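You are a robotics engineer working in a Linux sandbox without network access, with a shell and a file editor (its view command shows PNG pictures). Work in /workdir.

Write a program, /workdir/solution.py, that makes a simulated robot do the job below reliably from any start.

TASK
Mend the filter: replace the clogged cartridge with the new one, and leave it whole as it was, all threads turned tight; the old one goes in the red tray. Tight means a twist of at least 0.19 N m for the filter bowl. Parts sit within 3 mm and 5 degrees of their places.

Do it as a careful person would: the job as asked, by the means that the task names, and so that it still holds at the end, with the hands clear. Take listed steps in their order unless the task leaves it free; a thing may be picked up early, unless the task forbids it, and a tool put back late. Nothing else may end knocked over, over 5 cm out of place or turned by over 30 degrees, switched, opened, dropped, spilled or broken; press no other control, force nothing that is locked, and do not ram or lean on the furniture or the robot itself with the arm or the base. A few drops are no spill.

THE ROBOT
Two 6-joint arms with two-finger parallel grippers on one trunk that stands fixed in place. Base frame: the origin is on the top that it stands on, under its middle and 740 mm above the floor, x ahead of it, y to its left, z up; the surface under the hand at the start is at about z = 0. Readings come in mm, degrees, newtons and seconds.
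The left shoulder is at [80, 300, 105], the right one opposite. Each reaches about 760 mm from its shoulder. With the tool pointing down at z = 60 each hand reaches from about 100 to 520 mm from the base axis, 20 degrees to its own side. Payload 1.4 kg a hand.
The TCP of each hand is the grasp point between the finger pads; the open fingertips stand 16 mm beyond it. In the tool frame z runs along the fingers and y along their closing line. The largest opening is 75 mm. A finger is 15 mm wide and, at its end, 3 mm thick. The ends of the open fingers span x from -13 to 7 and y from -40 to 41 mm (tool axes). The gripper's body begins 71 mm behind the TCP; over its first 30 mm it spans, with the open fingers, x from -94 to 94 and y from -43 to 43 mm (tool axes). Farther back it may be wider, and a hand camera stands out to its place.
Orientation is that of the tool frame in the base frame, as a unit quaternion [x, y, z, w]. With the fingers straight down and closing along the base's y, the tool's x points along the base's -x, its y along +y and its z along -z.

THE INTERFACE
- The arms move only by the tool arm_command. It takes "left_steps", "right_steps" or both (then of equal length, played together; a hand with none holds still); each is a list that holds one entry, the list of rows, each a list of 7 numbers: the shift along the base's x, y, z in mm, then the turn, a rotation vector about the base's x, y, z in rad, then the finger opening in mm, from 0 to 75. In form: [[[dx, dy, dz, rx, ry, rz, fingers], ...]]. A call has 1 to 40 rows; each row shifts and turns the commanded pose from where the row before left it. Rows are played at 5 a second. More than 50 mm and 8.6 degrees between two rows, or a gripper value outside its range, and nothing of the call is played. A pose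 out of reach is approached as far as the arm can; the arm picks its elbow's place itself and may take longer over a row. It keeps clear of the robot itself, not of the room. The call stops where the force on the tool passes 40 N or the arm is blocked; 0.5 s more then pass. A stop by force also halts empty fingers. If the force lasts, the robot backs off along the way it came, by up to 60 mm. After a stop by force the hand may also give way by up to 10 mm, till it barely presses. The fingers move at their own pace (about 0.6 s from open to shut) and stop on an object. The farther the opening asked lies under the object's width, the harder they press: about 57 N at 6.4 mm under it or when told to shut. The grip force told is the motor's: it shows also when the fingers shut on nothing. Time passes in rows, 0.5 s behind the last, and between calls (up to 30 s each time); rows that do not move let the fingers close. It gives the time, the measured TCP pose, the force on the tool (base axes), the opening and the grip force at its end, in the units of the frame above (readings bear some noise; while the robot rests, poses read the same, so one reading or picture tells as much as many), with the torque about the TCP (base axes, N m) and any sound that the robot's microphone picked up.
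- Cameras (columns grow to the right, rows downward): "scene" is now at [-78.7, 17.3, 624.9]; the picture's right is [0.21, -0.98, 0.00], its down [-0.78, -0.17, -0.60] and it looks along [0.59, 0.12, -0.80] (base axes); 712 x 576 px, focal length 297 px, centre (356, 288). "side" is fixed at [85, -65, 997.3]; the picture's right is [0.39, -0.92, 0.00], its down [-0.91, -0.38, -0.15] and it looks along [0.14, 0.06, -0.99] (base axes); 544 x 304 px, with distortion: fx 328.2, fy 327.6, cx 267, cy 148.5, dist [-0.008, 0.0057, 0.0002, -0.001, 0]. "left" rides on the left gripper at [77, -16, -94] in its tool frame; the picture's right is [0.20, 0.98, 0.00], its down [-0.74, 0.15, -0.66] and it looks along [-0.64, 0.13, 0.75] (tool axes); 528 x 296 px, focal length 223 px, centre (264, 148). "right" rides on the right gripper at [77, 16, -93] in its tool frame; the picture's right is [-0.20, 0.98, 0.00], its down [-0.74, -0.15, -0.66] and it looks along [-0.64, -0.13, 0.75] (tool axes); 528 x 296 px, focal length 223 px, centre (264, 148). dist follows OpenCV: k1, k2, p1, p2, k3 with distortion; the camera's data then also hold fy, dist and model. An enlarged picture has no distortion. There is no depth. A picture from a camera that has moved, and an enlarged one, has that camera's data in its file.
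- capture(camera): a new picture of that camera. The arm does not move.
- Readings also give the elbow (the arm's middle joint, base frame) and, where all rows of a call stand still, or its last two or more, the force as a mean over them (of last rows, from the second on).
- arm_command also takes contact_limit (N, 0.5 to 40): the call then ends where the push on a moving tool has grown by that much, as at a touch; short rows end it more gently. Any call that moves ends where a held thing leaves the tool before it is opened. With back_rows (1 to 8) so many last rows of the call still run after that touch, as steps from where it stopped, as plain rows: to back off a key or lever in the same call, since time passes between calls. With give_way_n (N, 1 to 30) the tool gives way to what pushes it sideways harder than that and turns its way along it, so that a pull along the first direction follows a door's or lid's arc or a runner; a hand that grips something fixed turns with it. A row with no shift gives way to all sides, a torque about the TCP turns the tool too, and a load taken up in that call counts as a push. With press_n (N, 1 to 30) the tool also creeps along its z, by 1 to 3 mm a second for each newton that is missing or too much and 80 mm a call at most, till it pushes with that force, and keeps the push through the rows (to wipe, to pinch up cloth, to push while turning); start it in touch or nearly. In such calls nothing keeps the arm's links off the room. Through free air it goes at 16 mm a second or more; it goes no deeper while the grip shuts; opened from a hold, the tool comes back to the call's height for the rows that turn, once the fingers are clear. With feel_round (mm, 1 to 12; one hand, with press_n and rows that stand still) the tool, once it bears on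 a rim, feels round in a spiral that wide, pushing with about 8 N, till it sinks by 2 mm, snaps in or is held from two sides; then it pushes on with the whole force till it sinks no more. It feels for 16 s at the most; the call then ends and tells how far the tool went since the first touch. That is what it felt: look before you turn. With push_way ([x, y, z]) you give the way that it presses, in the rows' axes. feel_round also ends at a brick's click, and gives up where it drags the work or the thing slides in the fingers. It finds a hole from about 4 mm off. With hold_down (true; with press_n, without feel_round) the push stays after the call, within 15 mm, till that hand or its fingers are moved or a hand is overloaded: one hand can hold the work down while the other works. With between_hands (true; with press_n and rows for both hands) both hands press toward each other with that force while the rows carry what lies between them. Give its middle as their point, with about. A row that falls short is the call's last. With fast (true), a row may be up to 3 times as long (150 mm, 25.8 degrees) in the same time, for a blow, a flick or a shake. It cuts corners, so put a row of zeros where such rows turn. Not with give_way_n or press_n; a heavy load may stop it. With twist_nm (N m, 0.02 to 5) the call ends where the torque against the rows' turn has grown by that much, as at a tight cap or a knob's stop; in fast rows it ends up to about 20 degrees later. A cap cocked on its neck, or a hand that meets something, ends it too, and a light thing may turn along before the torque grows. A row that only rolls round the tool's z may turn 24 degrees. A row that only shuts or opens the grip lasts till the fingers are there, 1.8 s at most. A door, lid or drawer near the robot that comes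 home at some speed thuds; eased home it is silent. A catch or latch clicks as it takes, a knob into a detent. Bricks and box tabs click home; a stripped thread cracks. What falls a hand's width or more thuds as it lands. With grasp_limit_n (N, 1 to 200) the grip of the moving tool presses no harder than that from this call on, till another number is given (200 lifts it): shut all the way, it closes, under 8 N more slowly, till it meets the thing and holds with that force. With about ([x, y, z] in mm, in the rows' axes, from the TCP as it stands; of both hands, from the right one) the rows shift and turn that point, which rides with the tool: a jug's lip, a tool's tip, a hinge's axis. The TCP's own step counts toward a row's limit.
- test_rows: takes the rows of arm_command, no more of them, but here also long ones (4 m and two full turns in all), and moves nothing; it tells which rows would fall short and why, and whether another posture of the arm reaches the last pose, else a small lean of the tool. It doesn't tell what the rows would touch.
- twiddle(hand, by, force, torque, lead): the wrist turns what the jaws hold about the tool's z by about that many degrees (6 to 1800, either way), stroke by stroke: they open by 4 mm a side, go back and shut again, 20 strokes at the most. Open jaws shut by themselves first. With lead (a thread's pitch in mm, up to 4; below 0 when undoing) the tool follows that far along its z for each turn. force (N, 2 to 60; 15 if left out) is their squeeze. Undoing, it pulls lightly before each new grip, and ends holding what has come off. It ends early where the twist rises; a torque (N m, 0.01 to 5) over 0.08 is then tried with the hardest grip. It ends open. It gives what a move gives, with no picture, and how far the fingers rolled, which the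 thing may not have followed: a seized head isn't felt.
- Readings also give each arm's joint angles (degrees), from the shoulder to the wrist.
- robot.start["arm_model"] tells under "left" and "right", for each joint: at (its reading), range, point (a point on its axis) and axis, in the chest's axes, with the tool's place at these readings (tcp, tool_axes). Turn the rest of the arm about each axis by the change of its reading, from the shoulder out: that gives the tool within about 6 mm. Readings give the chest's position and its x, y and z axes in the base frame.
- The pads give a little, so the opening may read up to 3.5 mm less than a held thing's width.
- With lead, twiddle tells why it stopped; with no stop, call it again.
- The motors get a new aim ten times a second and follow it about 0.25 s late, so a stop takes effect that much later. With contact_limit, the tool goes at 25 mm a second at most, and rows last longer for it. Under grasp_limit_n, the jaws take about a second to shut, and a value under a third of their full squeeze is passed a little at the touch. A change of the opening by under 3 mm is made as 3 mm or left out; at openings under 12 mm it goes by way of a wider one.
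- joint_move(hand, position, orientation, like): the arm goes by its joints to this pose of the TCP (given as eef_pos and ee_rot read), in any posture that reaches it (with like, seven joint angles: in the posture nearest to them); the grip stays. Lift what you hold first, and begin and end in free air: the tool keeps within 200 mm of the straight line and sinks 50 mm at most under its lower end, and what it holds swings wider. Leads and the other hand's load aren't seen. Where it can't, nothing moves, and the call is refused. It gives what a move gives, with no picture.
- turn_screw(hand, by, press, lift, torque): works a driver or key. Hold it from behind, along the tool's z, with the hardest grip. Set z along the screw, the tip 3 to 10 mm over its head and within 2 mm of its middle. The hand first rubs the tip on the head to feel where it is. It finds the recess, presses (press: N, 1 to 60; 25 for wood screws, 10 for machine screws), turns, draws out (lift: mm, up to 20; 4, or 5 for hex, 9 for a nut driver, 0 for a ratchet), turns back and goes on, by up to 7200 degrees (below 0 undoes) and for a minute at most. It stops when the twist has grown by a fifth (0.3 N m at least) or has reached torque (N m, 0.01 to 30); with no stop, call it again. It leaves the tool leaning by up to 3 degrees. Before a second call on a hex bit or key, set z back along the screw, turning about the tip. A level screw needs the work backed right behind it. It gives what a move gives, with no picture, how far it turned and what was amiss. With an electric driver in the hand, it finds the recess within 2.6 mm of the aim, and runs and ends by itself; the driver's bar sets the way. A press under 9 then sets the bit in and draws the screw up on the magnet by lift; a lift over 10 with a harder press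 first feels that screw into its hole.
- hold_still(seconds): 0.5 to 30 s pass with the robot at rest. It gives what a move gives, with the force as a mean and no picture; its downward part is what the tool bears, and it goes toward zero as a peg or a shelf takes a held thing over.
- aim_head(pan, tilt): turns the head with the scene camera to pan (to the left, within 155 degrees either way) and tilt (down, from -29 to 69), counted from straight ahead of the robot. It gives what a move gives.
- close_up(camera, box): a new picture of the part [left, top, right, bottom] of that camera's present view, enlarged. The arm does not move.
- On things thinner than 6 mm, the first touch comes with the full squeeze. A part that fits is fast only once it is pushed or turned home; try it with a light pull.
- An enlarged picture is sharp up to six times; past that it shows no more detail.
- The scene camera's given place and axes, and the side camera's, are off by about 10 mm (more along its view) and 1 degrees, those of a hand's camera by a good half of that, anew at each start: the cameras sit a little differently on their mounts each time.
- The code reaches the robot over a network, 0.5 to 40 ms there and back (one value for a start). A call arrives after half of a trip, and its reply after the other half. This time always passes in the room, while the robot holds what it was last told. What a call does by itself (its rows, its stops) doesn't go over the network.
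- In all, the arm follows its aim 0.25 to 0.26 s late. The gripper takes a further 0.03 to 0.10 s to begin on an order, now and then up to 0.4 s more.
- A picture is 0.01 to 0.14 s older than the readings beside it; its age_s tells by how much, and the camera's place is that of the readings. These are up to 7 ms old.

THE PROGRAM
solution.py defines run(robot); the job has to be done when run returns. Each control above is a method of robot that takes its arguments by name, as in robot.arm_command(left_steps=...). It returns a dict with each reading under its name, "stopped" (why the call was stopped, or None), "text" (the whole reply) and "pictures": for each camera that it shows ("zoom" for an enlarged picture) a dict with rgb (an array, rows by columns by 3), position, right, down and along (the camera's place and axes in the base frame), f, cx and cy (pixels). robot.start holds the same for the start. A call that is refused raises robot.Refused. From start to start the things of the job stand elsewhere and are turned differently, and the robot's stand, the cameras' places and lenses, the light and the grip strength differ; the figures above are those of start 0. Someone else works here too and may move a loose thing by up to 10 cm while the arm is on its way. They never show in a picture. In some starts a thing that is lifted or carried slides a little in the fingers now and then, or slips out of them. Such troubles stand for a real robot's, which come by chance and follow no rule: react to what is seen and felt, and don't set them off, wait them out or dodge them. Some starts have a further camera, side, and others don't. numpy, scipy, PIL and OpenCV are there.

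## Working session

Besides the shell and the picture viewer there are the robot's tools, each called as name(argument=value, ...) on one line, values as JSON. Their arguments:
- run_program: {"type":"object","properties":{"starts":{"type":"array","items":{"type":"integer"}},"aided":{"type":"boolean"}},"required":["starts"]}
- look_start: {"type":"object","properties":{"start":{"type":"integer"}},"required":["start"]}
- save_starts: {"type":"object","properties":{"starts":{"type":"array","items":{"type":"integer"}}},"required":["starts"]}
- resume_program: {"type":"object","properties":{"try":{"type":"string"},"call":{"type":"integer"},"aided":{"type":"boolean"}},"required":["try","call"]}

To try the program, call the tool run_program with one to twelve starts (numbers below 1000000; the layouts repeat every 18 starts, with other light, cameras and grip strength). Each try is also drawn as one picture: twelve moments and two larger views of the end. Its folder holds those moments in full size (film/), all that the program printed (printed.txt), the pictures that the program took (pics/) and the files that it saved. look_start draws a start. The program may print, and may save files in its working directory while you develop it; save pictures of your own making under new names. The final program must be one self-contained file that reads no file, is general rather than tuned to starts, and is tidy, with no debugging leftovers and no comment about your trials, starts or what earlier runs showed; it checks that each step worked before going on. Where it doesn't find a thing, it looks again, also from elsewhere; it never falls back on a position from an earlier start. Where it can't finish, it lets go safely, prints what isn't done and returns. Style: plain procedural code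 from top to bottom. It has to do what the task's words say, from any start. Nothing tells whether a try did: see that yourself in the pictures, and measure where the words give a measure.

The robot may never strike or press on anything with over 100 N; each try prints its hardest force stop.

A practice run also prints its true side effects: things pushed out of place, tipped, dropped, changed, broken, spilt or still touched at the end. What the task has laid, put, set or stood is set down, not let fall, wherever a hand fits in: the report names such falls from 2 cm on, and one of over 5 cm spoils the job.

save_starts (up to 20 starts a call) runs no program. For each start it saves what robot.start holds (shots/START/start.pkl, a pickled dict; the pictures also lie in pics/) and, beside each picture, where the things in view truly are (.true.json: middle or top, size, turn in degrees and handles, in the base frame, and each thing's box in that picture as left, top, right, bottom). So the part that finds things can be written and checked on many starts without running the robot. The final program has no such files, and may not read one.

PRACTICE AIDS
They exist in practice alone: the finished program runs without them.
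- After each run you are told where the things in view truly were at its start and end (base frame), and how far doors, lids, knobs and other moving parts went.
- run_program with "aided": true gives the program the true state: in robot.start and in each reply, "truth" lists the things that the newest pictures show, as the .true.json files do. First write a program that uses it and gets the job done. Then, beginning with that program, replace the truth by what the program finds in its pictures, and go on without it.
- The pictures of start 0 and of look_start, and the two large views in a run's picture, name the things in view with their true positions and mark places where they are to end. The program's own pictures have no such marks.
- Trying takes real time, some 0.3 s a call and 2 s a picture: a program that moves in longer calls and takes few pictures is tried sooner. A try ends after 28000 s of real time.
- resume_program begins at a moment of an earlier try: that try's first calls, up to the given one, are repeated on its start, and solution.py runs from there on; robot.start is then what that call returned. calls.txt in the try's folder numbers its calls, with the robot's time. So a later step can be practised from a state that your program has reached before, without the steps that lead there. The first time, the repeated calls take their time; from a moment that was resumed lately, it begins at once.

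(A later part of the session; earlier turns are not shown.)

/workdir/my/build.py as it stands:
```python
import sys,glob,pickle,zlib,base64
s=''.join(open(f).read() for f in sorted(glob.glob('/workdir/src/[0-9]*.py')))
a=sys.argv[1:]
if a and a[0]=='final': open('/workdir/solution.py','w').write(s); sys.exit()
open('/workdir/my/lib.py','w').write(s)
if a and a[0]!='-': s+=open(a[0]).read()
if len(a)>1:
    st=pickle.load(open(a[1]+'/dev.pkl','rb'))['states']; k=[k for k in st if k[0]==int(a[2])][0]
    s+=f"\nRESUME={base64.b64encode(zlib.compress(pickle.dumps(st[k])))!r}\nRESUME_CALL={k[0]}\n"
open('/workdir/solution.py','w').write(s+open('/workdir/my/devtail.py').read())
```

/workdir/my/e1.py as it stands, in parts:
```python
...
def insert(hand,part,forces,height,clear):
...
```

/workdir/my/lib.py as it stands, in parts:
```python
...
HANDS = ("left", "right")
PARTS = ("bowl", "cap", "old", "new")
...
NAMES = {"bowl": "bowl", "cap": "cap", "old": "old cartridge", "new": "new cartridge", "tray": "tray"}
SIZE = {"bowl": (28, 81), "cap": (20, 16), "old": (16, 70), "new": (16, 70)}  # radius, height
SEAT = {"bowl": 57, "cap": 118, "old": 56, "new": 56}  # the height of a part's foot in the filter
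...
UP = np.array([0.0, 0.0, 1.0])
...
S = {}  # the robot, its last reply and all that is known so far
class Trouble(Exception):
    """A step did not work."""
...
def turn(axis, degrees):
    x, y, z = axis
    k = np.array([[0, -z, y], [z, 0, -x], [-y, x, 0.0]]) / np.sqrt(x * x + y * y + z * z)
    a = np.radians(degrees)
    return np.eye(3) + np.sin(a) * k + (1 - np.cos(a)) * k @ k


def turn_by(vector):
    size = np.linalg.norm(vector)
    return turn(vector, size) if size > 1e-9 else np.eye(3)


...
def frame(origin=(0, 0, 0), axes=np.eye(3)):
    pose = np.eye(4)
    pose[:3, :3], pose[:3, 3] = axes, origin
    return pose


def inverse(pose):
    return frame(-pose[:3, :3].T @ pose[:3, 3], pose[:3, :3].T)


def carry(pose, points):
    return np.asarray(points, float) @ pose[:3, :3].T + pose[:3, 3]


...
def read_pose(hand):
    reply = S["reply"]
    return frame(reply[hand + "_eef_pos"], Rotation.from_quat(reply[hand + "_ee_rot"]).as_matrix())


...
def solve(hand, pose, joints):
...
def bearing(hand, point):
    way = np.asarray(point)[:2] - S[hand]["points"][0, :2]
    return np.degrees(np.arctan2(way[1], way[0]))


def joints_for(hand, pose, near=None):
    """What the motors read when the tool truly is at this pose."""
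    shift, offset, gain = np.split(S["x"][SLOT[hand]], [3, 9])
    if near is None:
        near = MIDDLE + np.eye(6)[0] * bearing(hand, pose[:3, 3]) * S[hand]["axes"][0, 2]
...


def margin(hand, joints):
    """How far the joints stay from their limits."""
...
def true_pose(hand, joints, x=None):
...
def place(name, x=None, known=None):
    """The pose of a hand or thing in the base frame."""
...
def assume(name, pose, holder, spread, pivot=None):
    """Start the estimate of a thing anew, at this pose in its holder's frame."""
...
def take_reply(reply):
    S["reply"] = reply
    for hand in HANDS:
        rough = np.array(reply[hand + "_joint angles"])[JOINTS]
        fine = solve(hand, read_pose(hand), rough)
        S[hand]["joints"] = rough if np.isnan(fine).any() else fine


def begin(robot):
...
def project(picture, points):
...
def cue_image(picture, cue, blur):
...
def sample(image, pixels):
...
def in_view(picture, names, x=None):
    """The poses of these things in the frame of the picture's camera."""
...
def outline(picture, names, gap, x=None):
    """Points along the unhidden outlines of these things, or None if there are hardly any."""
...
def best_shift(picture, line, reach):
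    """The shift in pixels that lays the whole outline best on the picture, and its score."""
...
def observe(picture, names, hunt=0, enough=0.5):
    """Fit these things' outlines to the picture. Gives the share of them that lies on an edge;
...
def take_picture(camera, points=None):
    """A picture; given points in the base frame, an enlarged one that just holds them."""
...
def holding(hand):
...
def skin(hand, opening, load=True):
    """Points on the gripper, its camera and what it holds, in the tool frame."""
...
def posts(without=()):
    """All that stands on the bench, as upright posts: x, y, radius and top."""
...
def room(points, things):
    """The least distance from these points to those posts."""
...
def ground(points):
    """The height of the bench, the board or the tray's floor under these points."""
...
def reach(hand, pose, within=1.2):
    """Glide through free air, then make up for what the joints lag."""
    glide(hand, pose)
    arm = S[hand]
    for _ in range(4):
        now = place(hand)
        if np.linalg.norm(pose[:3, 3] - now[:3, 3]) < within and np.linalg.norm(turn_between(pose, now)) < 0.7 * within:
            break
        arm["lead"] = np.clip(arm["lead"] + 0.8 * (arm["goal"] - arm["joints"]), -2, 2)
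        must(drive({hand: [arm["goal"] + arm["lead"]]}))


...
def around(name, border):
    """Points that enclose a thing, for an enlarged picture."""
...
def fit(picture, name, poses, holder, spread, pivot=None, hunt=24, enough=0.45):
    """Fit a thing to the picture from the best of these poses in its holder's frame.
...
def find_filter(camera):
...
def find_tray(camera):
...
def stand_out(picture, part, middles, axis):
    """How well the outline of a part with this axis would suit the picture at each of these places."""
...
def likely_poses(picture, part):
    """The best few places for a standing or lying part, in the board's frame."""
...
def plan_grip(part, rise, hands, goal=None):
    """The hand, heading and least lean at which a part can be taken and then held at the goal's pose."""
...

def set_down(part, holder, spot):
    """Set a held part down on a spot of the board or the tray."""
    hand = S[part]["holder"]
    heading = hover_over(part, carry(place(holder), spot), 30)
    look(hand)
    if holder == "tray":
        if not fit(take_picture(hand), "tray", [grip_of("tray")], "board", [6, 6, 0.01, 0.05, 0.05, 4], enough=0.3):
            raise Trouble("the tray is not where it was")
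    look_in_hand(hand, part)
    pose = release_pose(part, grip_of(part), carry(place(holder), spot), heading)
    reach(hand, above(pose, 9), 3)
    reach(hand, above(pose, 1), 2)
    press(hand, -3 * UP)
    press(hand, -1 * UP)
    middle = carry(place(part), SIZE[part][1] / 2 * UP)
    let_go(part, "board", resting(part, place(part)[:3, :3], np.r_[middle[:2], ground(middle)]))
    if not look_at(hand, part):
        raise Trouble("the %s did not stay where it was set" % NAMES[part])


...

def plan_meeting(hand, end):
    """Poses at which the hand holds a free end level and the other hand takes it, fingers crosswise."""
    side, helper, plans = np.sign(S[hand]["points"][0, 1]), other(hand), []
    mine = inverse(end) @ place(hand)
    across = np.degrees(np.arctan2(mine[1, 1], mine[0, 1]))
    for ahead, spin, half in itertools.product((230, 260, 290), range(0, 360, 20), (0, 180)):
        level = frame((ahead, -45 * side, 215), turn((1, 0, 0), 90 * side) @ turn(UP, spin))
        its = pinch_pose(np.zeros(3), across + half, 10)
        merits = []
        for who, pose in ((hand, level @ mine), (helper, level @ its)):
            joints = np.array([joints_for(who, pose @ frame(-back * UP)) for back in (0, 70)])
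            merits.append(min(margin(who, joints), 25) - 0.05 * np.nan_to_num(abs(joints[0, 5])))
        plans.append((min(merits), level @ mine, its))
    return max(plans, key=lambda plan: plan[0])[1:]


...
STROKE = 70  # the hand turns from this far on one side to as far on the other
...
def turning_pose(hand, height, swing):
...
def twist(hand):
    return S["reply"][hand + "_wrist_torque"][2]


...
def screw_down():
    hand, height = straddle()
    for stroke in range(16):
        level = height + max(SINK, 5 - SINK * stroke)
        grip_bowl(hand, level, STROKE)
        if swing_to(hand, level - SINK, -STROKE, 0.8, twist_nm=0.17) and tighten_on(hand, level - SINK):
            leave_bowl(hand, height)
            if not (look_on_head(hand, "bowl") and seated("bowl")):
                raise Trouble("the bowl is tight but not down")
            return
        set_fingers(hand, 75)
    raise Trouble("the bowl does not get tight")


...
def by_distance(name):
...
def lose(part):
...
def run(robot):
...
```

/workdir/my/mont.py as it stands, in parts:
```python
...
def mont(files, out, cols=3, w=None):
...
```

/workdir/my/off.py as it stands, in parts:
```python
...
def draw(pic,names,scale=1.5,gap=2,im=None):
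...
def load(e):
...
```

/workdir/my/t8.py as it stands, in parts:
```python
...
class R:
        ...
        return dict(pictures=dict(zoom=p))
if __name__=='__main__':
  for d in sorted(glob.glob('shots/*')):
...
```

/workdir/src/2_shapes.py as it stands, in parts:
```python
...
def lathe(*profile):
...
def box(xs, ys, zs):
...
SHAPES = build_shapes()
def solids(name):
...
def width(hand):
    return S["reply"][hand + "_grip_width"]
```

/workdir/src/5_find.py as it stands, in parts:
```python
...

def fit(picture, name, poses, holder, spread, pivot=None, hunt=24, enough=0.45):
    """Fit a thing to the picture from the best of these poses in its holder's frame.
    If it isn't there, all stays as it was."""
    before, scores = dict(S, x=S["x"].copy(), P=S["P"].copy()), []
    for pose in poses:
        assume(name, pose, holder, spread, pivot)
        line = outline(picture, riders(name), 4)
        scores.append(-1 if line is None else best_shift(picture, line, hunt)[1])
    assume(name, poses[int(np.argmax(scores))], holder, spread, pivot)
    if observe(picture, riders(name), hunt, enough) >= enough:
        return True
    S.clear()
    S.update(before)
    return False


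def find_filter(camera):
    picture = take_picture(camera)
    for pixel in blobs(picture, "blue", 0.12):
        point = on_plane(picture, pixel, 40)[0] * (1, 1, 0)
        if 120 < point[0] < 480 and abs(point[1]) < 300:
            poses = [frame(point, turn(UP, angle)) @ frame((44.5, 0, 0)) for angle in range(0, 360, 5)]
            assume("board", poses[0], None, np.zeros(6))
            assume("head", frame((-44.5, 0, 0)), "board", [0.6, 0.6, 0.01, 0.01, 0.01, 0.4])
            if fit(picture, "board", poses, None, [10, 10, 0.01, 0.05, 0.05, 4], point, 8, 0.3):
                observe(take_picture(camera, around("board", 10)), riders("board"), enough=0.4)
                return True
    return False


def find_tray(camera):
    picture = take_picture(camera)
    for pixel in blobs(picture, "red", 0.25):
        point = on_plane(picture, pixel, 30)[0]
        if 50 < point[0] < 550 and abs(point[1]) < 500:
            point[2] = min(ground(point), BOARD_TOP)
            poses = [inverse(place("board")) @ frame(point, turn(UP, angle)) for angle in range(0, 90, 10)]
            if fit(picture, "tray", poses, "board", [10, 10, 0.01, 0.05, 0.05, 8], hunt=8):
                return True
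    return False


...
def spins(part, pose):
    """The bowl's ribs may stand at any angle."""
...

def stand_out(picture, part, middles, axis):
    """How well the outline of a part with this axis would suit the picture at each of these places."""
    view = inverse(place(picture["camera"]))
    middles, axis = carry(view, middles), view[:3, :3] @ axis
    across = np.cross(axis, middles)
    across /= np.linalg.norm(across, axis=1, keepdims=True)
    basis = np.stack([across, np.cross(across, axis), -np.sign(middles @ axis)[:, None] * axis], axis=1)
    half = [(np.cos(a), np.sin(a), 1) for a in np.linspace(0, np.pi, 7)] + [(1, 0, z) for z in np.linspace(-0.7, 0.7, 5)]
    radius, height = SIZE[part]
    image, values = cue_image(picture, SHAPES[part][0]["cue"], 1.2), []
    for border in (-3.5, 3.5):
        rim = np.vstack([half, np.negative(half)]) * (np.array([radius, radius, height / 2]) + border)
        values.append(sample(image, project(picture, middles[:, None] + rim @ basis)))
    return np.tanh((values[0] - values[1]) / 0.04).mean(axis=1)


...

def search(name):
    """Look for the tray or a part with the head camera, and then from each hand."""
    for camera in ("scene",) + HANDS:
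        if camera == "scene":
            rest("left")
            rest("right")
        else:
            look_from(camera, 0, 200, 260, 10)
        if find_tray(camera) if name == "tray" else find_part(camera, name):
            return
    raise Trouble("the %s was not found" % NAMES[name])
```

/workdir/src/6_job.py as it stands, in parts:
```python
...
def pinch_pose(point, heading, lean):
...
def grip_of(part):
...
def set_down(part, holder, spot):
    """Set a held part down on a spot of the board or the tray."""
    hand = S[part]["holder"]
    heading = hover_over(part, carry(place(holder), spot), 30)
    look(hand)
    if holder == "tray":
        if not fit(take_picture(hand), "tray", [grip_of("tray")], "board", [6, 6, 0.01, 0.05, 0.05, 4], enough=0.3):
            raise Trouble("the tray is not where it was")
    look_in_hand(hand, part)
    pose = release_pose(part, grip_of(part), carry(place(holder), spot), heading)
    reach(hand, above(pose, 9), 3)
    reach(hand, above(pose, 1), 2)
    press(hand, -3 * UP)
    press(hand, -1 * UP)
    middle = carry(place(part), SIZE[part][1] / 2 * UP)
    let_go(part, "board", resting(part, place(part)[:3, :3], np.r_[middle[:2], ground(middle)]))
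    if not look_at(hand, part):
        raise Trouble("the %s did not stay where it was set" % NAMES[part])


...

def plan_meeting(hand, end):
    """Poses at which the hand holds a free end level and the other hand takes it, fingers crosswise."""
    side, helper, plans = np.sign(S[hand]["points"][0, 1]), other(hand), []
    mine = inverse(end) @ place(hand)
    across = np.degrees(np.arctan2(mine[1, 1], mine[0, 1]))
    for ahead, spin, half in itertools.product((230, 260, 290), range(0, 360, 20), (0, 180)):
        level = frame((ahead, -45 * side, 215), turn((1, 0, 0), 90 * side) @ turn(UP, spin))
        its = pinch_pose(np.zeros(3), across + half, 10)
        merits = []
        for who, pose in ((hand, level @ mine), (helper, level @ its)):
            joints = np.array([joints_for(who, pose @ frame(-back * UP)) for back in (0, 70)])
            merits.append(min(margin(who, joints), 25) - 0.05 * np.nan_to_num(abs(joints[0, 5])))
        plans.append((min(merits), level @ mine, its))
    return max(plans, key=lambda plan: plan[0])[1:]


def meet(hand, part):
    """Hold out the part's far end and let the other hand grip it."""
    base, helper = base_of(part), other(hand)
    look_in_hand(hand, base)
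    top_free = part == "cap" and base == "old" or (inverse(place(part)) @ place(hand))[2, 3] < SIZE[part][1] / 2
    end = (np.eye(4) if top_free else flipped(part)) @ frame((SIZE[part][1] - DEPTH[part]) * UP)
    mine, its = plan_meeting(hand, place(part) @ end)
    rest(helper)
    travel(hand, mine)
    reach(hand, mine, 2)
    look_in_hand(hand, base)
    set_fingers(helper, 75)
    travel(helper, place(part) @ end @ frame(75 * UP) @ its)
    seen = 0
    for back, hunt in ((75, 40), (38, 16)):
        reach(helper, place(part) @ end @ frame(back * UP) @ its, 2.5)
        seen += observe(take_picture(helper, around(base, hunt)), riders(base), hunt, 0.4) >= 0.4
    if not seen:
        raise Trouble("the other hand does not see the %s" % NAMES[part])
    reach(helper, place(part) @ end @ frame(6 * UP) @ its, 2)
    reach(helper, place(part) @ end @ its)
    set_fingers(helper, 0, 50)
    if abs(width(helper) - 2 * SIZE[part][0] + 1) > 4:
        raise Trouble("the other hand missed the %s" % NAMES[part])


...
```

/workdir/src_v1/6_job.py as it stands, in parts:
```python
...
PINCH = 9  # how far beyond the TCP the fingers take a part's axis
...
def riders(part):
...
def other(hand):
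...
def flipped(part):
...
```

```bash
cd /workdir && cat > my/t25.py <<'EOF'
from t8 import *
import sys
g=fit.__globals__
for d in sorted(glob.glob('shots/*'),key=lambda s:int(s.split('/')[1])):
    st=pickle.load(open(d+'/start.pkl','rb')); T={t['name']:t for t in json.load(open(d+'/pics/000_scene.true.json'))['things']}
    begin(R(st)); t=time.time(); n=int(d.split('/')[1])
    a=find_filter('scene'); b=find_tray('scene')
    for part in ('bowl','old'): assume(part,frame(SEAT[part]*UP),'head',[.3]*6)
    assume('cap',frame(62*UP),'old',[.3]*6)
    lose('new'); H=place('head'); p=take_picture('scene',around('board',70))
    tn=T.get('new cartridge'); c=np.array(tn['centre'])-np.array(T['filter head']['centre'])*(1,1,0)+H[:3,3] if tn else np.zeros(3)
    out=[]
    for P in likely_poses(p,'new'):
        P=place('board')@P; m=carry(P,35*UP); out.append((int(np.linalg.norm(m-c)),round(float(stand_out(p,'new',m[None],P[:3,2])[0]),2)))
    s=''
    if n<18:
        ax=np.eye(3) if tn['tilt']<45 else turn((0,1,0),-90)
        assume('new',inverse(place('board'))@frame(c,ax)@frame(-35*UP),'board',[1]*6); c0=H[:3,3]
        def tr(*a):
            try: h,hd,l=plan_grip(*a); return f'{h[0]}{hd-bearing(h,place(a[0])[:3,3]):.0f}/{l}'
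            except Trouble: return 'NONE'
        S['bowl']['pose']=frame(66*UP); hs=by_distance('tray')[::-1]
        s=[tr('bowl',80,hs),tr('cap',45,hs),tr('new',30,hs,(c0+56*UP,28)) if tn['tilt']<45 else tr('new',50,HANDS),[tr('bowl',80,[h]) for h in HANDS],
         max((round(min(6, *(margin(hand, joints_for(hand, turning_pose(hand, height + 10, swing))) for swing in (-STROKE, 0, STROKE))) + 0.1 * height,1), hand, height) for hand in HANDS for height in (84, 90, 96))]
    print(n,n%18,out,*s)
EOF
python3 my/t25.py | sed 's/np.float64//'
```

```text
0 0 [(4, 1.0), (105, 0.78), (189, 0.77)] r0/16 r0/10 r0/10 ['l0/16', 'r0/16'] (15.6, 'right', 96)
1 1 [(2, 1.0), (210, 0.68), (237, 0.65)] r0/19 r0/13 r0/10 ['l0/19', 'r0/19'] (15.6, 'left', 96)
2 2 [(7, 1.0), (161, 0.79), (247, 0.77)] r0/16 r0/10 r0/10 ['l0/22', 'r0/16'] (15.6, 'right', 96)
3 3 [(116, 0.82), (9, 0.81), (191, 0.74)] r0/19 r0/13 l0/1 ['l0/19', 'r0/19'] (15.0, 'right', 90)
4 4 [(3, 1.0), (82, 0.82), (169, 0.77)] r0/16 r0/10 r0/10 ['l0/19', 'r0/16'] (15.6, 'right', 96)
5 5 [(6, 1.0), (161, 0.72), (143, 0.71)] r0/13 r0/10 r0/10 ['l0/19', 'r0/13'] (15.6, 'right', 96)
6 6 [(4, 1.0), (107, 0.73), (342, 0.72)] r0/19 r0/13 r0/10 ['l0/19', 'r0/19'] (15.6, 'left', 96)
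7 7 [(7, 0.99), (214, 0.71), (298, 0.67)] l0/13 l0/10 r0/10 ['l0/13', 'r0/19'] (15.6, 'left', 96)
8 8 [(4, 0.88), (139, 0.8), (225, 0.76)] r0/16 r0/10 r0/10 ['l0/19', 'r0/16'] (15.6, 'right', 96)
9 9 [(1, 0.89), (155, 0.82), (242, 0.78)] r0/13 r0/10 r0/10 ['l0/19', 'r0/13'] (15.6, 'right', 96)
10 10 [(8, 1.0), (200, 0.67), (234, 0.67)] r0/13 r0/10 r0/10 ['l0/25', 'r0/13'] (15.6, 'right', 96)
11 11 [(4, 1.0), (244, 0.73), (175, 0.71)] r0/19 r0/13 r0/10 ['l0/19', 'r0/19'] ((14.9), 'right', 90)
12 12 [(6, 0.98), (142, 0.81), (225, 0.78)] r0/19 r0/13 r0/10 ['l0/19', 'r0/19'] (15.0, 'left', 90)
13 13 [(155, 0.81), (247, 0.78), (224, 0.76)] r0/16 r0/10 r0/1 ['l0/22', 'r0/16'] (15.6, 'right', 96)
14 14 [(3, 1.0), (105, 0.78), (185, 0.73)] l0/16 l0/10 r0/10 ['l0/16', 'r0/22'] (15.6, 'left', 96)
15 15 [(137, 0.85), (136, 0.79), (75, 0.79)] r0/13 r0/10 r80/16 ['l0/28', 'r0/13'] (15.6, 'right', 96)
16 16 [(24, 1.0), (138, 0.77), (209, 0.75)] r0/13 r0/10 r0/10 ['l0/22', 'r0/13'] (15.6, 'right', 96)
17 17 [(7, 1.0), (109, 0.81), (193, 0.74)] r0/16 r0/10 r0/10 ['l0/16', 'r0/16'] (15.6, 'right', 96)
18 0 [(3, 1.0), (105, 0.81), (189, 0.71)]
19 1 [(4, 1.0), (299, 0.7), (242, 0.68)]
20 2 [(6, 1.0), (161, 0.79), (246, 0.72)]
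21 3 [(7, 0.84), (115, 0.69), (324, 0.69)]
31 13 [(155, 0.77), (1, 0.77), (224, 0.72)]
39 3 [(8, 0.88), (115, 0.82), (161, 0.76)]
49 13 [(3, 0.85), (155, 0.84), (279, 0.79)]
57 3 [(115, 0.81), (7, 0.81), (166, 0.79)]
67 13 [(11, 0.81), (152, 0.81), (218, 0.75)]
1001 11 [(1, 1.0), (173, 0.79), (242, 0.74)]
2002 4 [(3, 1.0), (82, 0.83), (114, 0.77)]
3003 15 [(137, 0.81), (136, 0.77), (73, 0.72)]
4004 8 [(3, 0.91), (139, 0.87), (225, 0.76)]
5005 1 [(6, 1.0), (299, 0.76), (211, 0.75)]
60006 12 [(4, 0.93), (230, 0.77), (144, 0.75)]
70007 5 [(2, 1.0), (143, 0.81), (164, 0.74)]
80008 16 [(2, 1.0), (142, 0.77), (106, 0.73)]
123456 12 [(3, 0.95), (230, 0.76), (143, 0.73)]
654321 3 [(9, 0.8), (116, 0.79), (204, 0.76)]
900009 9 [(1, 0.96), (154, 0.75), (261, 0.74)]
```

```bash
cd /workdir && cat > my/t26.py <<'EOF'
from t8 import *
import sys
ims=[]
for n in sys.argv[1:]:
    d='shots/'+n
    st=pickle.load(open(d+'/start.pkl','rb')); begin(R(st))
    a=find_filter('scene'); b=find_tray('scene')
    for part in ('bowl','old'): assume(part,frame(SEAT[part]*UP),'head',[.3]*6)
    assume('cap',frame(62*UP),'old',[.3]*6)
    lose('new'); p=take_picture('scene',around('board',70)); im=None
    for P in list(likely_poses(p,'new')):
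        assume('new',P,'board',[1]*6); im=draw(p,['new'],1,im=im)
    ims.append(im[120:480])
mont(ims,'my/m.png',2)
EOF
python3 my/t26.py 13 15 3 16
```

```text
(no output)
```

View /workdir/my/m.png

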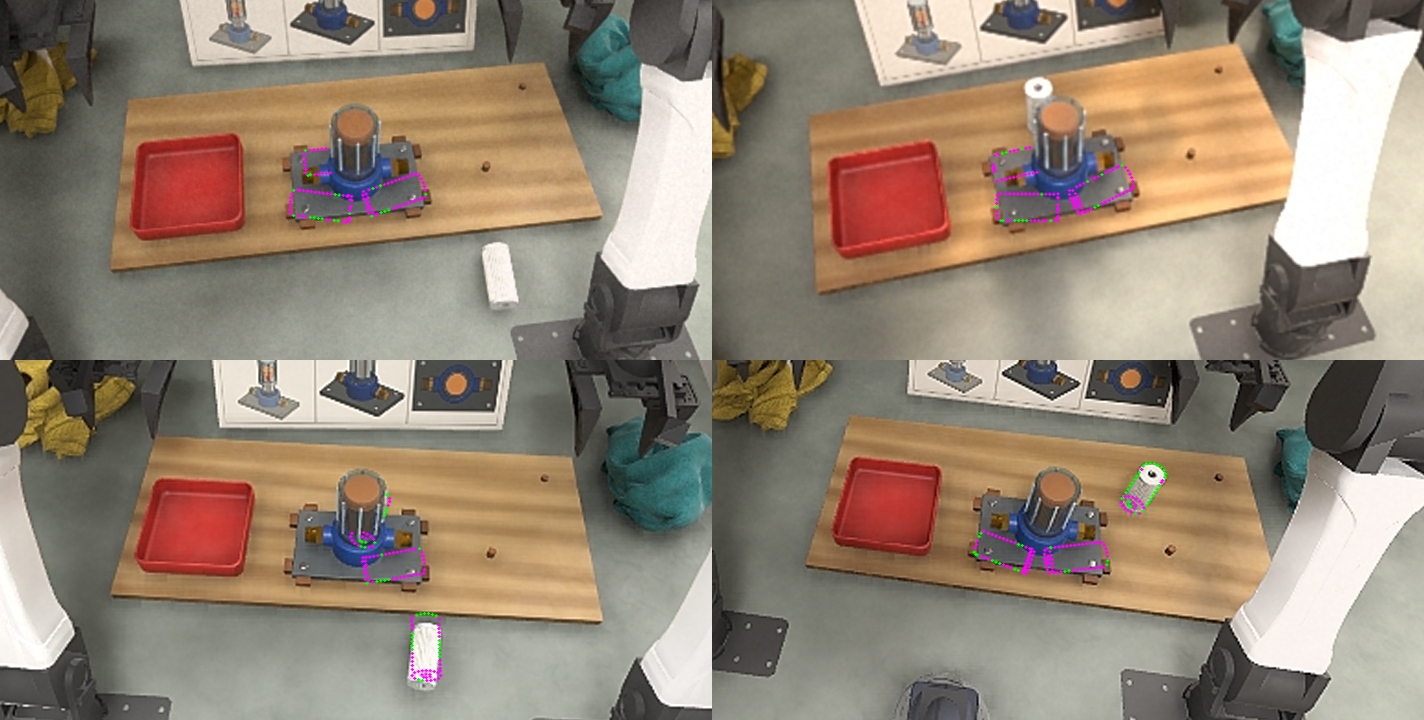

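```bash
cd /workdir && python3 - <<'EOF'
p='src/5_find.py'; s=open(p).read()
a=s.index('def fit('); b=s.index('def find_filter')
s=s[:a]+'''def fit(picture, name, groups, holder, spread, pivot=None, hunt=24, enough=0.45):
    """Fit a thing to the picture, starting from the best of each group of poses in its holder's frame,
    and keep the best fit. If the thing isn't there, all stays as it was."""
    before, results = dict(S), []
    for poses in groups:
        S.update(x=before["x"].copy(), P=before["P"].copy())
        scores = []
        for pose in poses:
            assume(name, pose, holder, spread, pivot)
            line = outline(picture, riders(name), 4)
            scores.append(-1 if line is None else best_shift(picture, line, hunt)[1])
        assume(name, poses[int(np.argmax(scores))], holder, spread, pivot)
        results.append((observe(picture, riders(name), hunt, enough), dict(S)))
    share, best = max(results, key=lambda result: result[0])
    S.clear()
    S.update(best if share >= enough else before)
    return share >= enough


'''+s[b:]
s=s.replace('fit(picture, "board", poses,','fit(picture, "board", [poses],').replace('fit(picture, "tray", poses,','fit(picture, "tray", [poses],')
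a=s.index('def stand_out('); b=s.index('def search(')
s=s[:a]+'''def masked_cue(picture, part):
    """The part's cue, blanked where the filter and the other parts are."""
    names = [name for name in ("head",) + PARTS if name in S and name not in riders(part)]
    mask = np.zeros(picture["rgb"].shape[:2], np.uint8)
    for name, pose in zip(names, in_view(picture, names)):
        for piece in solids(name):
            cv2.fillConvexPoly(mask, cv2.convexHull(project(picture, carry(pose, piece["points"])).astype(np.int32)), 1)
    return np.where(mask, np.float32("nan"), cue_image(picture, SHAPES[part][0]["cue"], 1.2))


def stand_out(picture, image, part, middles, axis):
    """How well the outline of a part with this axis would suit the image at each of these places."""
    view = inverse(place(picture["camera"]))
    middles, axis = carry(view, middles), view[:3, :3] @ axis
    across = np.cross(axis, middles)
    across /= np.linalg.norm(across, axis=1, keepdims=True)
    basis = np.stack([across, np.cross(across, axis), -np.sign(middles @ axis)[:, None] * axis], axis=1)
    half = [(np.cos(a), np.sin(a), 1) for a in np.linspace(0, np.pi, 7)] + [(1, 0, z) for z in np.linspace(-0.7, 0.7, 5)]
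    rim, size = np.vstack([half, np.negative(half)]), np.array(SIZE[part])[[0, 0, 1]] * (1, 1, 0.5)
    inside, outside = (sample(image, project(picture, middles[:, None] + rim * (size + border) @ basis)) for border in (-3.5, 3.5))
    return np.nan_to_num((inside - outside) / (np.abs(inside - outside) + 0.04), nan=0.2).mean(axis=1)


def likely_poses(picture, part):
    """For the best few places, the part's best standing and lying pose there, in the board's frame."""
    spots = carry(place("board"), box(range(-270, 131, 5), range(-360, 361, 5), (0,)))
    spots = spots[spots[:, 0] > 60]
    spots[:, 2] = ground(spots)
    ways = [np.eye(3)] + [turn(UP, angle) @ turn((0, 1, 0), 90) for angle in range(0, 180, 15)]
    radius, height = SIZE[part]
    lifts, image = [height / 2] + [radius] * 12, masked_cue(picture, part)
    scores = np.array([stand_out(picture, image, part, spots + lift * UP, way[:, 2]) for way, lift in zip(ways, lifts)])
    for _ in range(3):
        near = np.linalg.norm(spots - spots[scores.max(axis=0).argmax()], axis=1) < 45
        best = scores[:, near].max(axis=1)
        if best.max() < 0.25:
            return
        yield [inverse(place("board")) @ frame(spots[near][scores[k, near].argmax()] + lifts[k] * UP, ways[k]) @ frame(-height / 2 * UP)
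               for k in (0, 1 + best[1:].argmax())]
        scores[:, near] = -1


def look_at(camera, part, poses=None, enough=0.45):
    """Whether a loose part is about where it is thought to be, or at one of these poses on the board."""
    poses = poses or [inverse(place("board")) @ place(part)]
    points = np.vstack([carry(place("board") @ pose, lathe((SIZE[part][0] + 20, -20), np.add(SIZE[part], 20))) for pose in poses])
    middle = carry(poses[0], SIZE[part][1] / 2 * UP)
    groups = [spins(part, pose) for pose in poses]
    return fit(take_picture(camera, points), part, groups, "board", [6, 6, 0.5, 0.7, 0.7, 6], middle, 36, enough)


def look_on_head(camera, part):
    """Whether a part stands on the filter's head, in its place or up to a centimetre over it."""
    groups = [spins(part, frame((SEAT[part] + rise) * UP)) for rise in (0, 4.5, 9)]
    points = carry(place("head") @ groups[0][0], lathe((SIZE[part][0] + 12, -10), np.add(SIZE[part], 20)))
    return fit(take_picture(camera, points), part, groups, "head", [0.5, 0.5, 3, 0.7, 0.7, 4], hunt=8, enough=0.4)


def look_in_hand(hand, part):
    """Find how the part sits in the fingers now: it may have slid or swung."""
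    if not holding(hand):
        raise Trouble("the %s slipped out of the fingers" % NAMES[part])
    grip, pivot, down = inverse(place(hand)) @ place(part), PINCH * UP, -place(hand)[2, :3] * (1, 0, 1)
    moved = [frame(pivot + slide * down, turn((0, 1, 0), swing)) @ frame(-pivot) @ grip
             for slide in (0, -4, 4, 8, 13) for swing in (0, -4, 4, -9, 9, -15, 15)]
    return fit(take_picture(hand, around(part, 12)), part, [[grip], moved], hand, [2, 0.7, 2.5, 1, 3, 2], pivot, 12, 0.4)


def find_part(camera, part):
    picture = take_picture(camera, around("board", 70) if camera == "scene" else None)
    for poses in likely_poses(picture, part):
        if part == "bowl" or len(riders(part)) > 1:
            poses += [pose @ flipped(part) for pose in poses]
        if look_at(camera, part, poses, 0.5):
            return True
    return False


'''+s[b:]
open(p,'w').write(s)
p='src/6_job.py'; s=open(p).read()
s=s.replace('''"tray", [grip_of("tray")], "board"''','''"tray", [[grip_of("tray")]], "board"''')
open(p,'w').write(s)
p='my/t25.py'; s=open(p).read()
a=s.index('    for P in likely'); b=s.index('    print(n,')
s=s[:a]+'''    for Ps in likely_poses(p,'new'):
        o=[]
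        for P in Ps:
            P=place('board')@P; m=carry(P,35*UP); o+=[int(np.linalg.norm(m-c)),round(float(stand_out(p,masked_cue(p,'new'),'new',m[None],P[:3,2])[0]),2)]
        out.append(o)
    s=''
'''+s[b:]
open(p,'w').write(s)
EOF
python3 my/build.py - && python3 my/t25.py | awk '{printf "%s%s", $0, (NR%2?"   |  ":"\n")}'
```

```text
0 0 [[4, 0.83, 20, 0.7], [404, 0.35, 397, 0.47], [372, 0.26, 377, 0.46]]   |  1 1 [[2, 0.79, 24, 0.78], [470, 0.25, 471, 0.5], [475, 0.23, 471, 0.44]]
2 2 [[7, 0.81, 22, 0.8], [379, 0.15, 405, 0.48], [40, 0.29, 48, 0.48]]   |  3 3 [[25, 0.48, 9, 0.57], [368, 0.42, 397, 0.46], [335, 0.18, 377, 0.45]]
4 4 [[3, 0.8, 22, 0.62], [354, 0.32, 353, 0.49], [47, 0.17, 51, 0.46]]   |  5 5 [[3, 0.81, 25, 0.74], [341, 0.34, 325, 0.49], [222, 0.32, 222, 0.44]]
6 6 [[4, 0.8, 26, 0.71], [316, 0.17, 342, 0.5], [376, 0.25, 370, 0.5]]   |  7 7 [[2, 0.75, 24, 0.74], [452, 0.22, 478, 0.45], [44, 0.36, 78, 0.43]]
8 8 [[4, 0.69, 23, 0.58], [416, 0.29, 413, 0.48], [302, 0.35, 282, 0.43]]   |  9 9 [[1, 0.71, 24, 0.57], [427, 0.3, 430, 0.49], [102, 0.38, 109, 0.43]]
10 10 [[4, 0.82, 26, 0.8], [185, 0.32, 200, 0.49], [403, 0.29, 397, 0.47]]   |  11 11 [[4, 0.81, 26, 0.76], [150, 0.4, 173, 0.48], [395, 0.25, 385, 0.48]]
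12 12 [[6, 0.79, 22, 0.64], [405, 0.23, 399, 0.47], [443, 0.18, 435, 0.47]]   |  13 13 [[23, 0.32, 9, 0.52], [336, 0.16, 358, 0.47], [278, 0.27, 294, 0.46]]
14 14 [[4, 0.82, 20, 0.69], [470, 0.34, 495, 0.5], [362, 0.28, 367, 0.5]]   |  15 15 [[5, 0.5, 27, 0.53], [269, 0.39, 258, 0.5], [302, 0.36, 335, 0.47]]
16 16 [[2, 0.8, 24, 0.81], [301, 0.23, 317, 0.5], [218, 0.26, 188, 0.46]]   |  17 17 [[3, 0.82, 21, 0.77], [379, 0.24, 378, 0.46], [46, 0.17, 50, 0.46]]
18 0 [[3, 0.79, 23, 0.69], [371, 0.26, 376, 0.44], [44, 0.21, 48, 0.43]]   |  19 1 [[4, 0.8, 23, 0.78], [54, 0.38, 87, 0.47], [465, 0.24, 471, 0.47]]
20 2 [[6, 0.79, 22, 0.78], [41, 0.26, 45, 0.47], [416, 0.2, 416, 0.45]]   |  21 3 [[21, 0.58, 7, 0.59], [379, 0.23, 370, 0.5], [340, 0.26, 324, 0.5]]
31 13 [[23, 0.35, 8, 0.53], [409, 0.26, 416, 0.49], [401, 0.26, 387, 0.47]]   |  39 3 [[23, 0.54, 8, 0.62], [339, 0.27, 354, 0.47], [381, 0.14, 377, 0.46]]
49 13 [[22, 0.38, 7, 0.59], [392, 0.19, 430, 0.47], [279, 0.26, 286, 0.46]]   |  57 3 [[21, 0.49, 7, 0.56], [364, 0.16, 370, 0.45], [340, 0.22, 355, 0.45]]
67 13 [[25, 0.32, 11, 0.57], [163, 0.3, 187, 0.48], [391, 0.19, 433, 0.46]]   |  1001 11 [[1, 0.8, 29, 0.8], [392, 0.23, 388, 0.46], [402, 0.22, 403, 0.46]]
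2002 4 [[3, 0.8, 22, 0.75], [358, 0.29, 357, 0.45], [245, 0.37, 231, 0.42]]   |  3003 15 [[3, 0.51, 24, 0.53], [307, 0.43, 344, 0.48], [235, 0.31, 218, 0.46]]
4004 8 [[3, 0.7, 21, 0.6], [303, 0.37, 295, 0.43], [76, 0.29, 80, 0.43]]   |  5005 1 [[6, 0.79, 22, 0.78], [470, 0.26, 471, 0.5], [48, 0.37, 79, 0.48]]
60006 12 [[4, 0.72, 21, 0.69], [251, 0.37, 247, 0.47], [383, 0.2, 416, 0.46]]   |  70007 5 [[2, 0.8, 22, 0.74], [341, 0.29, 326, 0.45], [216, 0.38, 236, 0.42]]
80008 16 [[2, 0.82, 24, 0.82], [48, 0.23, 47, 0.51], [300, 0.2, 317, 0.48]]   |  123456 12 [[3, 0.76, 20, 0.56], [410, 0.27, 414, 0.47], [292, 0.23, 322, 0.46]]
654321 3 [[21, 0.53, 9, 0.56], [339, 0.24, 322, 0.49], [209, 0.28, 224, 0.47]]   |  900009 9 [[1, 0.74, 25, 0.62], [432, 0.27, 431, 0.47], [124, 0.29, 152, 0.45]]
```

```bash
cd /workdir && python3 - <<'EOF'
p='src/5_find.py'; s=open(p).read()
s=s.replace('''    return np.nan_to_num((inside - outside) / (np.abs(inside - outside) + 0.04), nan=0.2).mean(axis=1)
''','''    edges = np.nan_to_num((inside - outside) / (np.abs(inside - outside) + 0.04), nan=0.2)
    return (edges.mean(axis=1) + np.minimum(*np.split(edges, 2, axis=1)).mean(axis=1)) / 2
''').replace('best.max() < 0.25','best.max() < 0.2')
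open(p,'w').write(s)
EOF
python3 my/build.py - && python3 my/t25.py | grep -E "^[0-9]+ (3|13|15) " | cut -c1-90; cat > my/dry.py <<'EOF'
from t8 import *
import sys,traceback
g=fit.__globals__
class Dry(R):
    class Refused(Exception): pass
    def __init__(s,st):
        s.start=st; s.r={k:v for k,v in st.items()}; s.t=0; s.calls=0; s.low=99; s.pose={}; s.turned=0
    def reply(s): return dict(s.r,stopped=s.stop,text='',t=s.t)
    def hold_still(s,seconds): s.stop=None; return s.reply()
    def arm_command(s,**k):
        s.calls+=1; s.stop=None
        for h in HANDS:
            rows=k.get(h+'_steps')
            if not rows: continue
            P=s.pose.get(h,read_pose(h)); q=S[h]['joints']; rows=rows[0]; assert len(rows)<=40
            for r in rows:
                assert np.linalg.norm(r[:3])<=50 and np.linalg.norm(r[3:6])<=.15,r
                P=frame(P[:3,3]+r[:3],turn_by(np.degrees(r[3:6]))@P[:3,:3]); q=solve(h,P,q)
            s.pose[h]=P; s.r[h+'_eef_pos']=P[:3,3]; s.r[h+'_ee_rot']=Rotation.from_matrix(P[:3,:3]).as_quat(); s.r[h+'_joint angles']=list(np.insert(q,2,0))
            w=rows[-1][6]
            if w==0 and s.r[h+'_grip_width']>0 and s.r.get(h+'open',1):
                c=carry(true_pose(h,q),PINCH*UP); d={p:min(np.linalg.norm(carry(place(p),z*UP)-c) for z in np.linspace(3,SIZE[p][1]-3,30))-(3 if p=='bowl' else 0) for p in PARTS if p in S}
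                if d['bowl']<5: d['bowl']=-9
                p=min(d,key=d.get); s.r[h+'_grip_width']=2*SIZE[p][0]-1 if d[p]<8 else 0; s.r[h+'open']=0
            elif w: s.r[h+'_grip_width']=w; s.r[h+'open']=1
            if 'twist_nm' in k:
                s.turned+=1
                if s.turned>7: s.stop='twist'; s.r[h+'_wrist_torque']=[0,0,.5]; S['bowl']['pose'][2,3]=57
        s.t+=len(rows)*.2+.5
        return s.reply()
real={k:g[k] for k in ('fit','observe','search','take_picture','plan_grip','set_down','plan_meeting','find_filter')}
def dry(n,verbose=False,setup=None):
    d=f'shots/{n}'; st=pickle.load(open(d+'/start.pkl','rb')); T={t['name']:t for t in json.load(open(d+'/pics/000_scene.true.json'))['things']}
    g.update(real); r=Dry(st); out=[]
    def ff(cam):
        real['find_filter'](cam); find_tray(cam); H=place('head'); tn=T['new cartridge']
        c=np.array(tn['centre'])-np.array(T['filter head']['centre'])*(1,1,0)+H[:3,3]
        assume('new',inverse(place('board'))@frame(c,np.eye(3) if tn['tilt']<45 else turn((0,1,0),90))@frame(-35*UP),'board',[1]*6)
        g.update(fit=lambda *a,**k:True,observe=lambda *a,**k:1,search=lambda n:None,take_picture=lambda *a:None,find_filter=lambda c:True); return True
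    def pg(*a):
        h,hd,l=real['plan_grip'](*a); out.append(f'{a[0]}:{h[0]}{hd-bearing(h,place(a[0])[:3,3]):.0f}/{l}'); return h,hd,l
    def sd(p,h,spot): out.append(f'->{p}{spot[:2].astype(int).tolist()}'); return real['set_down'](p,h,spot)
    def pm(h,e):
        m,i=real['plan_meeting'](h,e); out.append(f'meet{joints_for(h,m).astype(int).tolist()}'); return m,i
    g.update(find_filter=ff,plan_grip=pg,set_down=sd,plan_meeting=pm,print=lambda *a:out.append(str(a[0])))
    t=time.time()
    try: run(r)
    except Exception: out.append(traceback.format_exc()[-600:])
    return f'{n}: '+' '.join(out)+f' calls {r.calls} t {r.t:.0f} cpu {time.time()-t:.0f}'
if __name__=='__main__':
    from multiprocessing import Pool
    for l in Pool(4).imap(dry,[int(a) for a in sys.argv[1:]] or range(18)): print(l)
EOF
nproc; OMP_NUM_THREADS=1 OPENBLAS_NUM_THREADS=1 python3 my/dry.py 0 3
```

```text
3 3 [[25, 0.42, 9, 0.52], [375, 0.36, 397, 0.43], [208, 0.14, 232, 0.38]]
13 13 [[23, 0.21, 4, 0.45], [278, 0.17, 294, 0.41], [342, 0.03, 343, 0.4]]
15 15 [[269, 0.31, 261, 0.45], [5, 0.37, 27, 0.42], [195, 0.17, 209, 0.41]]
21 3 [[21, 0.52, 7, 0.53], [345, 0.1, 324, 0.4], [358, 0.09, 370, 0.39]]
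31 13 [[23, 0.25, 1, 0.47], [269, 0.15, 299, 0.41], [385, 0.05, 353, 0.39]]
39 3 [[26, 0.49, 8, 0.58], [355, 0.34, 384, 0.36], [502, 0.29, 523, 0.36]]
49 13 [[22, 0.28, 3, 0.54], [270, 0.14, 301, 0.39], [430, 0.08, 430, 0.37]]
57 3 [[21, 0.43, 7, 0.51], [210, 0.15, 235, 0.39], [503, 0.31, 521, 0.37]]
67 13 [[25, 0.19, 11, 0.51], [277, 0.17, 283, 0.38], [422, 0.07, 428, 0.36]]
3003 15 [[1, 0.37, 24, 0.4], [325, 0.34, 332, 0.39], [234, 0.07, 232, 0.39]]
654321 3 [[21, 0.49, 9, 0.51], [209, 0.18, 228, 0.41], [369, 0.12, 325, 0.38]]
2
0: Traceback (most recent call last):
  File "/workdir/my/dry.py", line 47, in dry
    try: run(r)
         ~~~^^^
  File "<string>", line 1324, in run
  File "<string>", line 1244, in survey
  File "<string>", line 648, in rest
  File "<string>", line 634, in travel
  File "<string>", line 561, in drive
  File "/workdir/my/dry.py", line 29, in arm_command
    s.t+=len(rows)*.2+.5
         ~~~^^^^^^
TypeError: object of type 'NoneType' has no len()
 calls 1 t 0 cpu 1
3: Traceback (most recent call last):
  File "/workdir/my/dry.py", line 47, in dry
    try: run(r)
         ~~~^^^
  File "<string>", line 1324, in run
  File "<string>", line 1244, in survey
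  File "<string>", line 648, in rest
  File "<string>", line 634, in travel
  File "<string>", line 561, in drive
  File "/workdir/my/dry.py", line 29, in arm_command
    s.t+=len(rows)*.2+.5
         ~~~^^^^^^
TypeError: object of type 'NoneType' has no len()
 calls 1 t 0 cpu 1
```

```bash
cd /workdir && wc -l src/* && sed -i 's/    for _ in range(3):\n        near/XX/' src/5_find.py && python3 - <<'EOF'
p='/workdir/src/5_find.py'; s=open(p).read()
s=s.replace('''    for _ in range(3):
        near''','''    for _ in range(4):
        near''')
open(p,'w').write(s)
p='/workdir/my/dry.py'; s=open(p).read()
s=s.replace("        s.t+=len(rows)*.2+.5\n","").replace("            s.pose[h]=P;","            s.t+=len(rows)*.2+.5; s.pose[h]=P;")
open(p,'w').write(s)
EOF
python3 my/build.py - ; OMP_NUM_THREADS=1 OPENBLAS_NUM_THREADS=1 python3 my/dry.py 0 3
```

```text
  231 src/1_geometry.py
   66 src/2_shapes.py
  165 src/3_fit.py
  186 src/4_motion.py
  185 src/5_find.py
  500 src/6_job.py
 1333 total
0: bowl:r0/16 ->bowl[35, -180] cap:r0/10 meet[32, -19, 158, -63, 37, 40] ->cap[-10, -270] ->old[0, 0] new:r0/10 cap:r0/10 bowl:r0/16 The filter is mended. calls 228 t 401 cpu 6
3: bowl:r0/19 ->bowl[-10, -255] cap:r0/13 meet[28, -10, 156, -72, 38, 52] ->cap[35, -165] ->old[0, 0] new:l0/1 meet[78, -3, 144, -51, 169, 89] a pose is out of reach a pose is out of reach a pose is out of reach Not done: fitting the new cartridge, fitting the cap, setting the bowl on, screwing the bowl tight calls 135 t 242 cpu 5
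```

```bash
cd /workdir && python3 - <<'EOF'
p='/workdir/src/6_job.py'; s=open(p).read()
a=s.index('def plan_meeting('); b=s.index('def meet(')
s=s[:a]+'''def ease(hand, pose):
    """How well the arm can take this pose and back away from it, clear of the things on the bench."""
    joints = joints_for(hand, pose)
    if margin(hand, joints) < 3:
        return -99
    clear = room(carry(pose, skin(hand, 75, load=False)), posts()) - 20
    return min(25, clear, margin(hand, np.array([joints, joints_for(hand, pose @ frame(-75 * UP), joints)])))


def plan_meeting(hand, end):
    """Poses at which the hand holds out a free end and the other hand takes it, fingers crosswise."""
    side, plans = np.sign(S[hand]["points"][0, 1]), []
    mine = inverse(end) @ place(hand)
    across = np.degrees(np.arctan2(mine[1, 1], mine[0, 1]))
    for ahead, toward, slope, spin in itertools.product((270, 320), (90, 115, 140), (90, 65, 40), range(0, 360, 30)):
        offered = frame((ahead, -30 * side, 215), turn(UP, -toward * side) @ turn((0, 1, 0), slope) @ turn(UP, spin))
        merit = ease(hand, offered @ mine)
        for half in (0, 180) if merit > 0 else ():
            its = pinch_pose(np.zeros(3), across + half, 10)
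            plans.append((min(merit, ease(other(hand), offered @ its)) + 0.01 * slope, offered @ mine, its))
    if not plans:
        raise Trouble("the hands cannot meet")
    return max(plans, key=lambda plan: plan[0])[1:]


'''+s[b:]
open(p,'w').write(s)
p='/workdir/my/dry.py'; s=open(p).read()
s=s.replace("out.append(f'meet{joints_for(h,m).astype(int).tolist()}')","E=m@inverse(place(h))@e; out.append(f'meet{joints_for(h,m).astype(int).tolist()}{joints_for(other(h),E@i).astype(int).tolist()}{E[:3,2].round(1)}{ease(h,m):.0f},{ease(other(h),E@i):.0f}')")
open(p,'w').write(s)
EOF
python3 my/build.py - ; python3 -c "
import pickle;print(pickle.load(open('shots/0/start.pkl','rb'))['arm_model']['left']['range'])"; OMP_NUM_THREADS=1 OPENBLAS_NUM_THREADS=1 python3 my/dry.py 0 3 13 7
```

```text
[[-148.0, 173.0], [-88.0, 118.0], [0.0, 0.0], [2.0, 175.0], [-88.0, 88.0], [2.0, 178.0], [-118.0, 118.0]]
0: bowl:r0/16 ->bowl[35, -180] cap:r0/10 meet[23, -13, 151, -38, 32, 111][22, -10, 154, -71, 28, 45][-0.  1.  0.]7,-24 a pose is out of reach ->old[5, -270] cap:r0/10 meet[23, -13, 151, -38, 32, 111][22, -10, 154, -71, 28, 45][-0.  1.  0.]7,-24 a pose is out of reach ->old[5, -270] cap:r0/10 meet[23, -13, 151, -38, 32, 111][22, -10, 154, -71, 28, 45][0. 1. 0.]7,-24 a pose is out of reach Not done: taking the cap off, putting the old cartridge in the tray, fitting the new cartridge, fitting the cap, setting the bowl on, screwing the bowl tight calls 133 t 230 cpu 9
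3: bowl:r0/19 ->bowl[-10, -255] cap:r0/13 meet[19, -5, 141, -30, 31, 114][18, 0, 144, -73, 25, 55][-0.  1.  0.]4,-17 a pose is out of reach ->old[20, -165] cap:r0/10 meet[23, -12, 151, -46, 33, 96][22, -10, 155, -77, 26, 29][-0.  1.  0.]14,-45 a pose is out of reach ->old[20, -165]                                                                          ~~~~~~~~~~~~~~~~^^^^^^^^^^
  File "<string>", line 962, in set_down
  File "<string>", line 947, in hover_over
  File "<string>", line 634, in travel
  File "<string>", line 561, in drive
  File "/workdir/my/dry.py", line 17, in arm_command
    assert np.linalg.norm(r[:3])<=50 and np.linalg.norm(r[3:6])<=.15,r
           ^^^^^^^^^^^^^^^^^^^^^^^^^^^^^^^^^^^^^^^^^^^^^^^^^^^^^^^^^
AssertionError: [-5.170563307098803, -15.92427386572129, 3.028157150420526, -0.11914095917327634, 0.027339338062941847, 0.08796890104722986, 0.0]
 calls 117 t 207 cpu 7
13: bowl:r0/16 ->bowl[-10, -240] cap:r0/10 meet[23, -12, 151, -44, 33, 99][22, -10, 155, -76, 26, 32][0. 1. 0.]14,-41 a pose is out of reach ->old[35, -150]                                                                           ~~~~~~~~~~~~~~~~^^^^^^^^^^
  File "<string>", line 962, in set_down
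  File "<string>", line 947, in hover_over
  File "<string>", line 634, in travel
  File "<string>", line 561, in drive
  File "/workdir/my/dry.py", line 17, in arm_command
    assert np.linalg.norm(r[:3])<=50 and np.linalg.norm(r[3:6])<=.15,r
           ^^^^^^^^^^^^^^^^^^^^^^^^^^^^^^^^^^^^^^^^^^^^^^^^^^^^^^^^^
AssertionError: [-5.86168462007646, -17.890377969055606, 5.937138443541656, -0.11229753241333884, 0.04441350763586046, 0.09305900775175194, 0.0]
 calls 96 t 182 cpu 5
7: bowl:l0/13 ->bowl[80, 105] cap:l0/10 meet[23, -12, 151, -46, 33, 95][22, -10, 155, -77, 26, 28][ 0. -1.  0.]14,-46 a pose is out of reach ->old[80, 0]                                                                           ~~~~~~~~~~~~~~~~^^^^^^^^^^
  File "<string>", line 962, in set_down
  File "<string>", line 947, in hover_over
  File "<string>", line 634, in travel
  File "<string>", line 561, in drive
  File "/workdir/my/dry.py", line 17, in arm_command
    assert np.linalg.norm(r[:3])<=50 and np.linalg.norm(r[3:6])<=.15,r
           ^^^^^^^^^^^^^^^^^^^^^^^^^^^^^^^^^^^^^^^^^^^^^^^^^^^^^^^^^
AssertionError: [-3.849215030822961, 9.726035559707853, 1.1511737347084363, 0.1151549502750146, 0.0019565485459607777, -0.0970010607884429, 0.0]
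 calls 97 t 186 cpu 6
```

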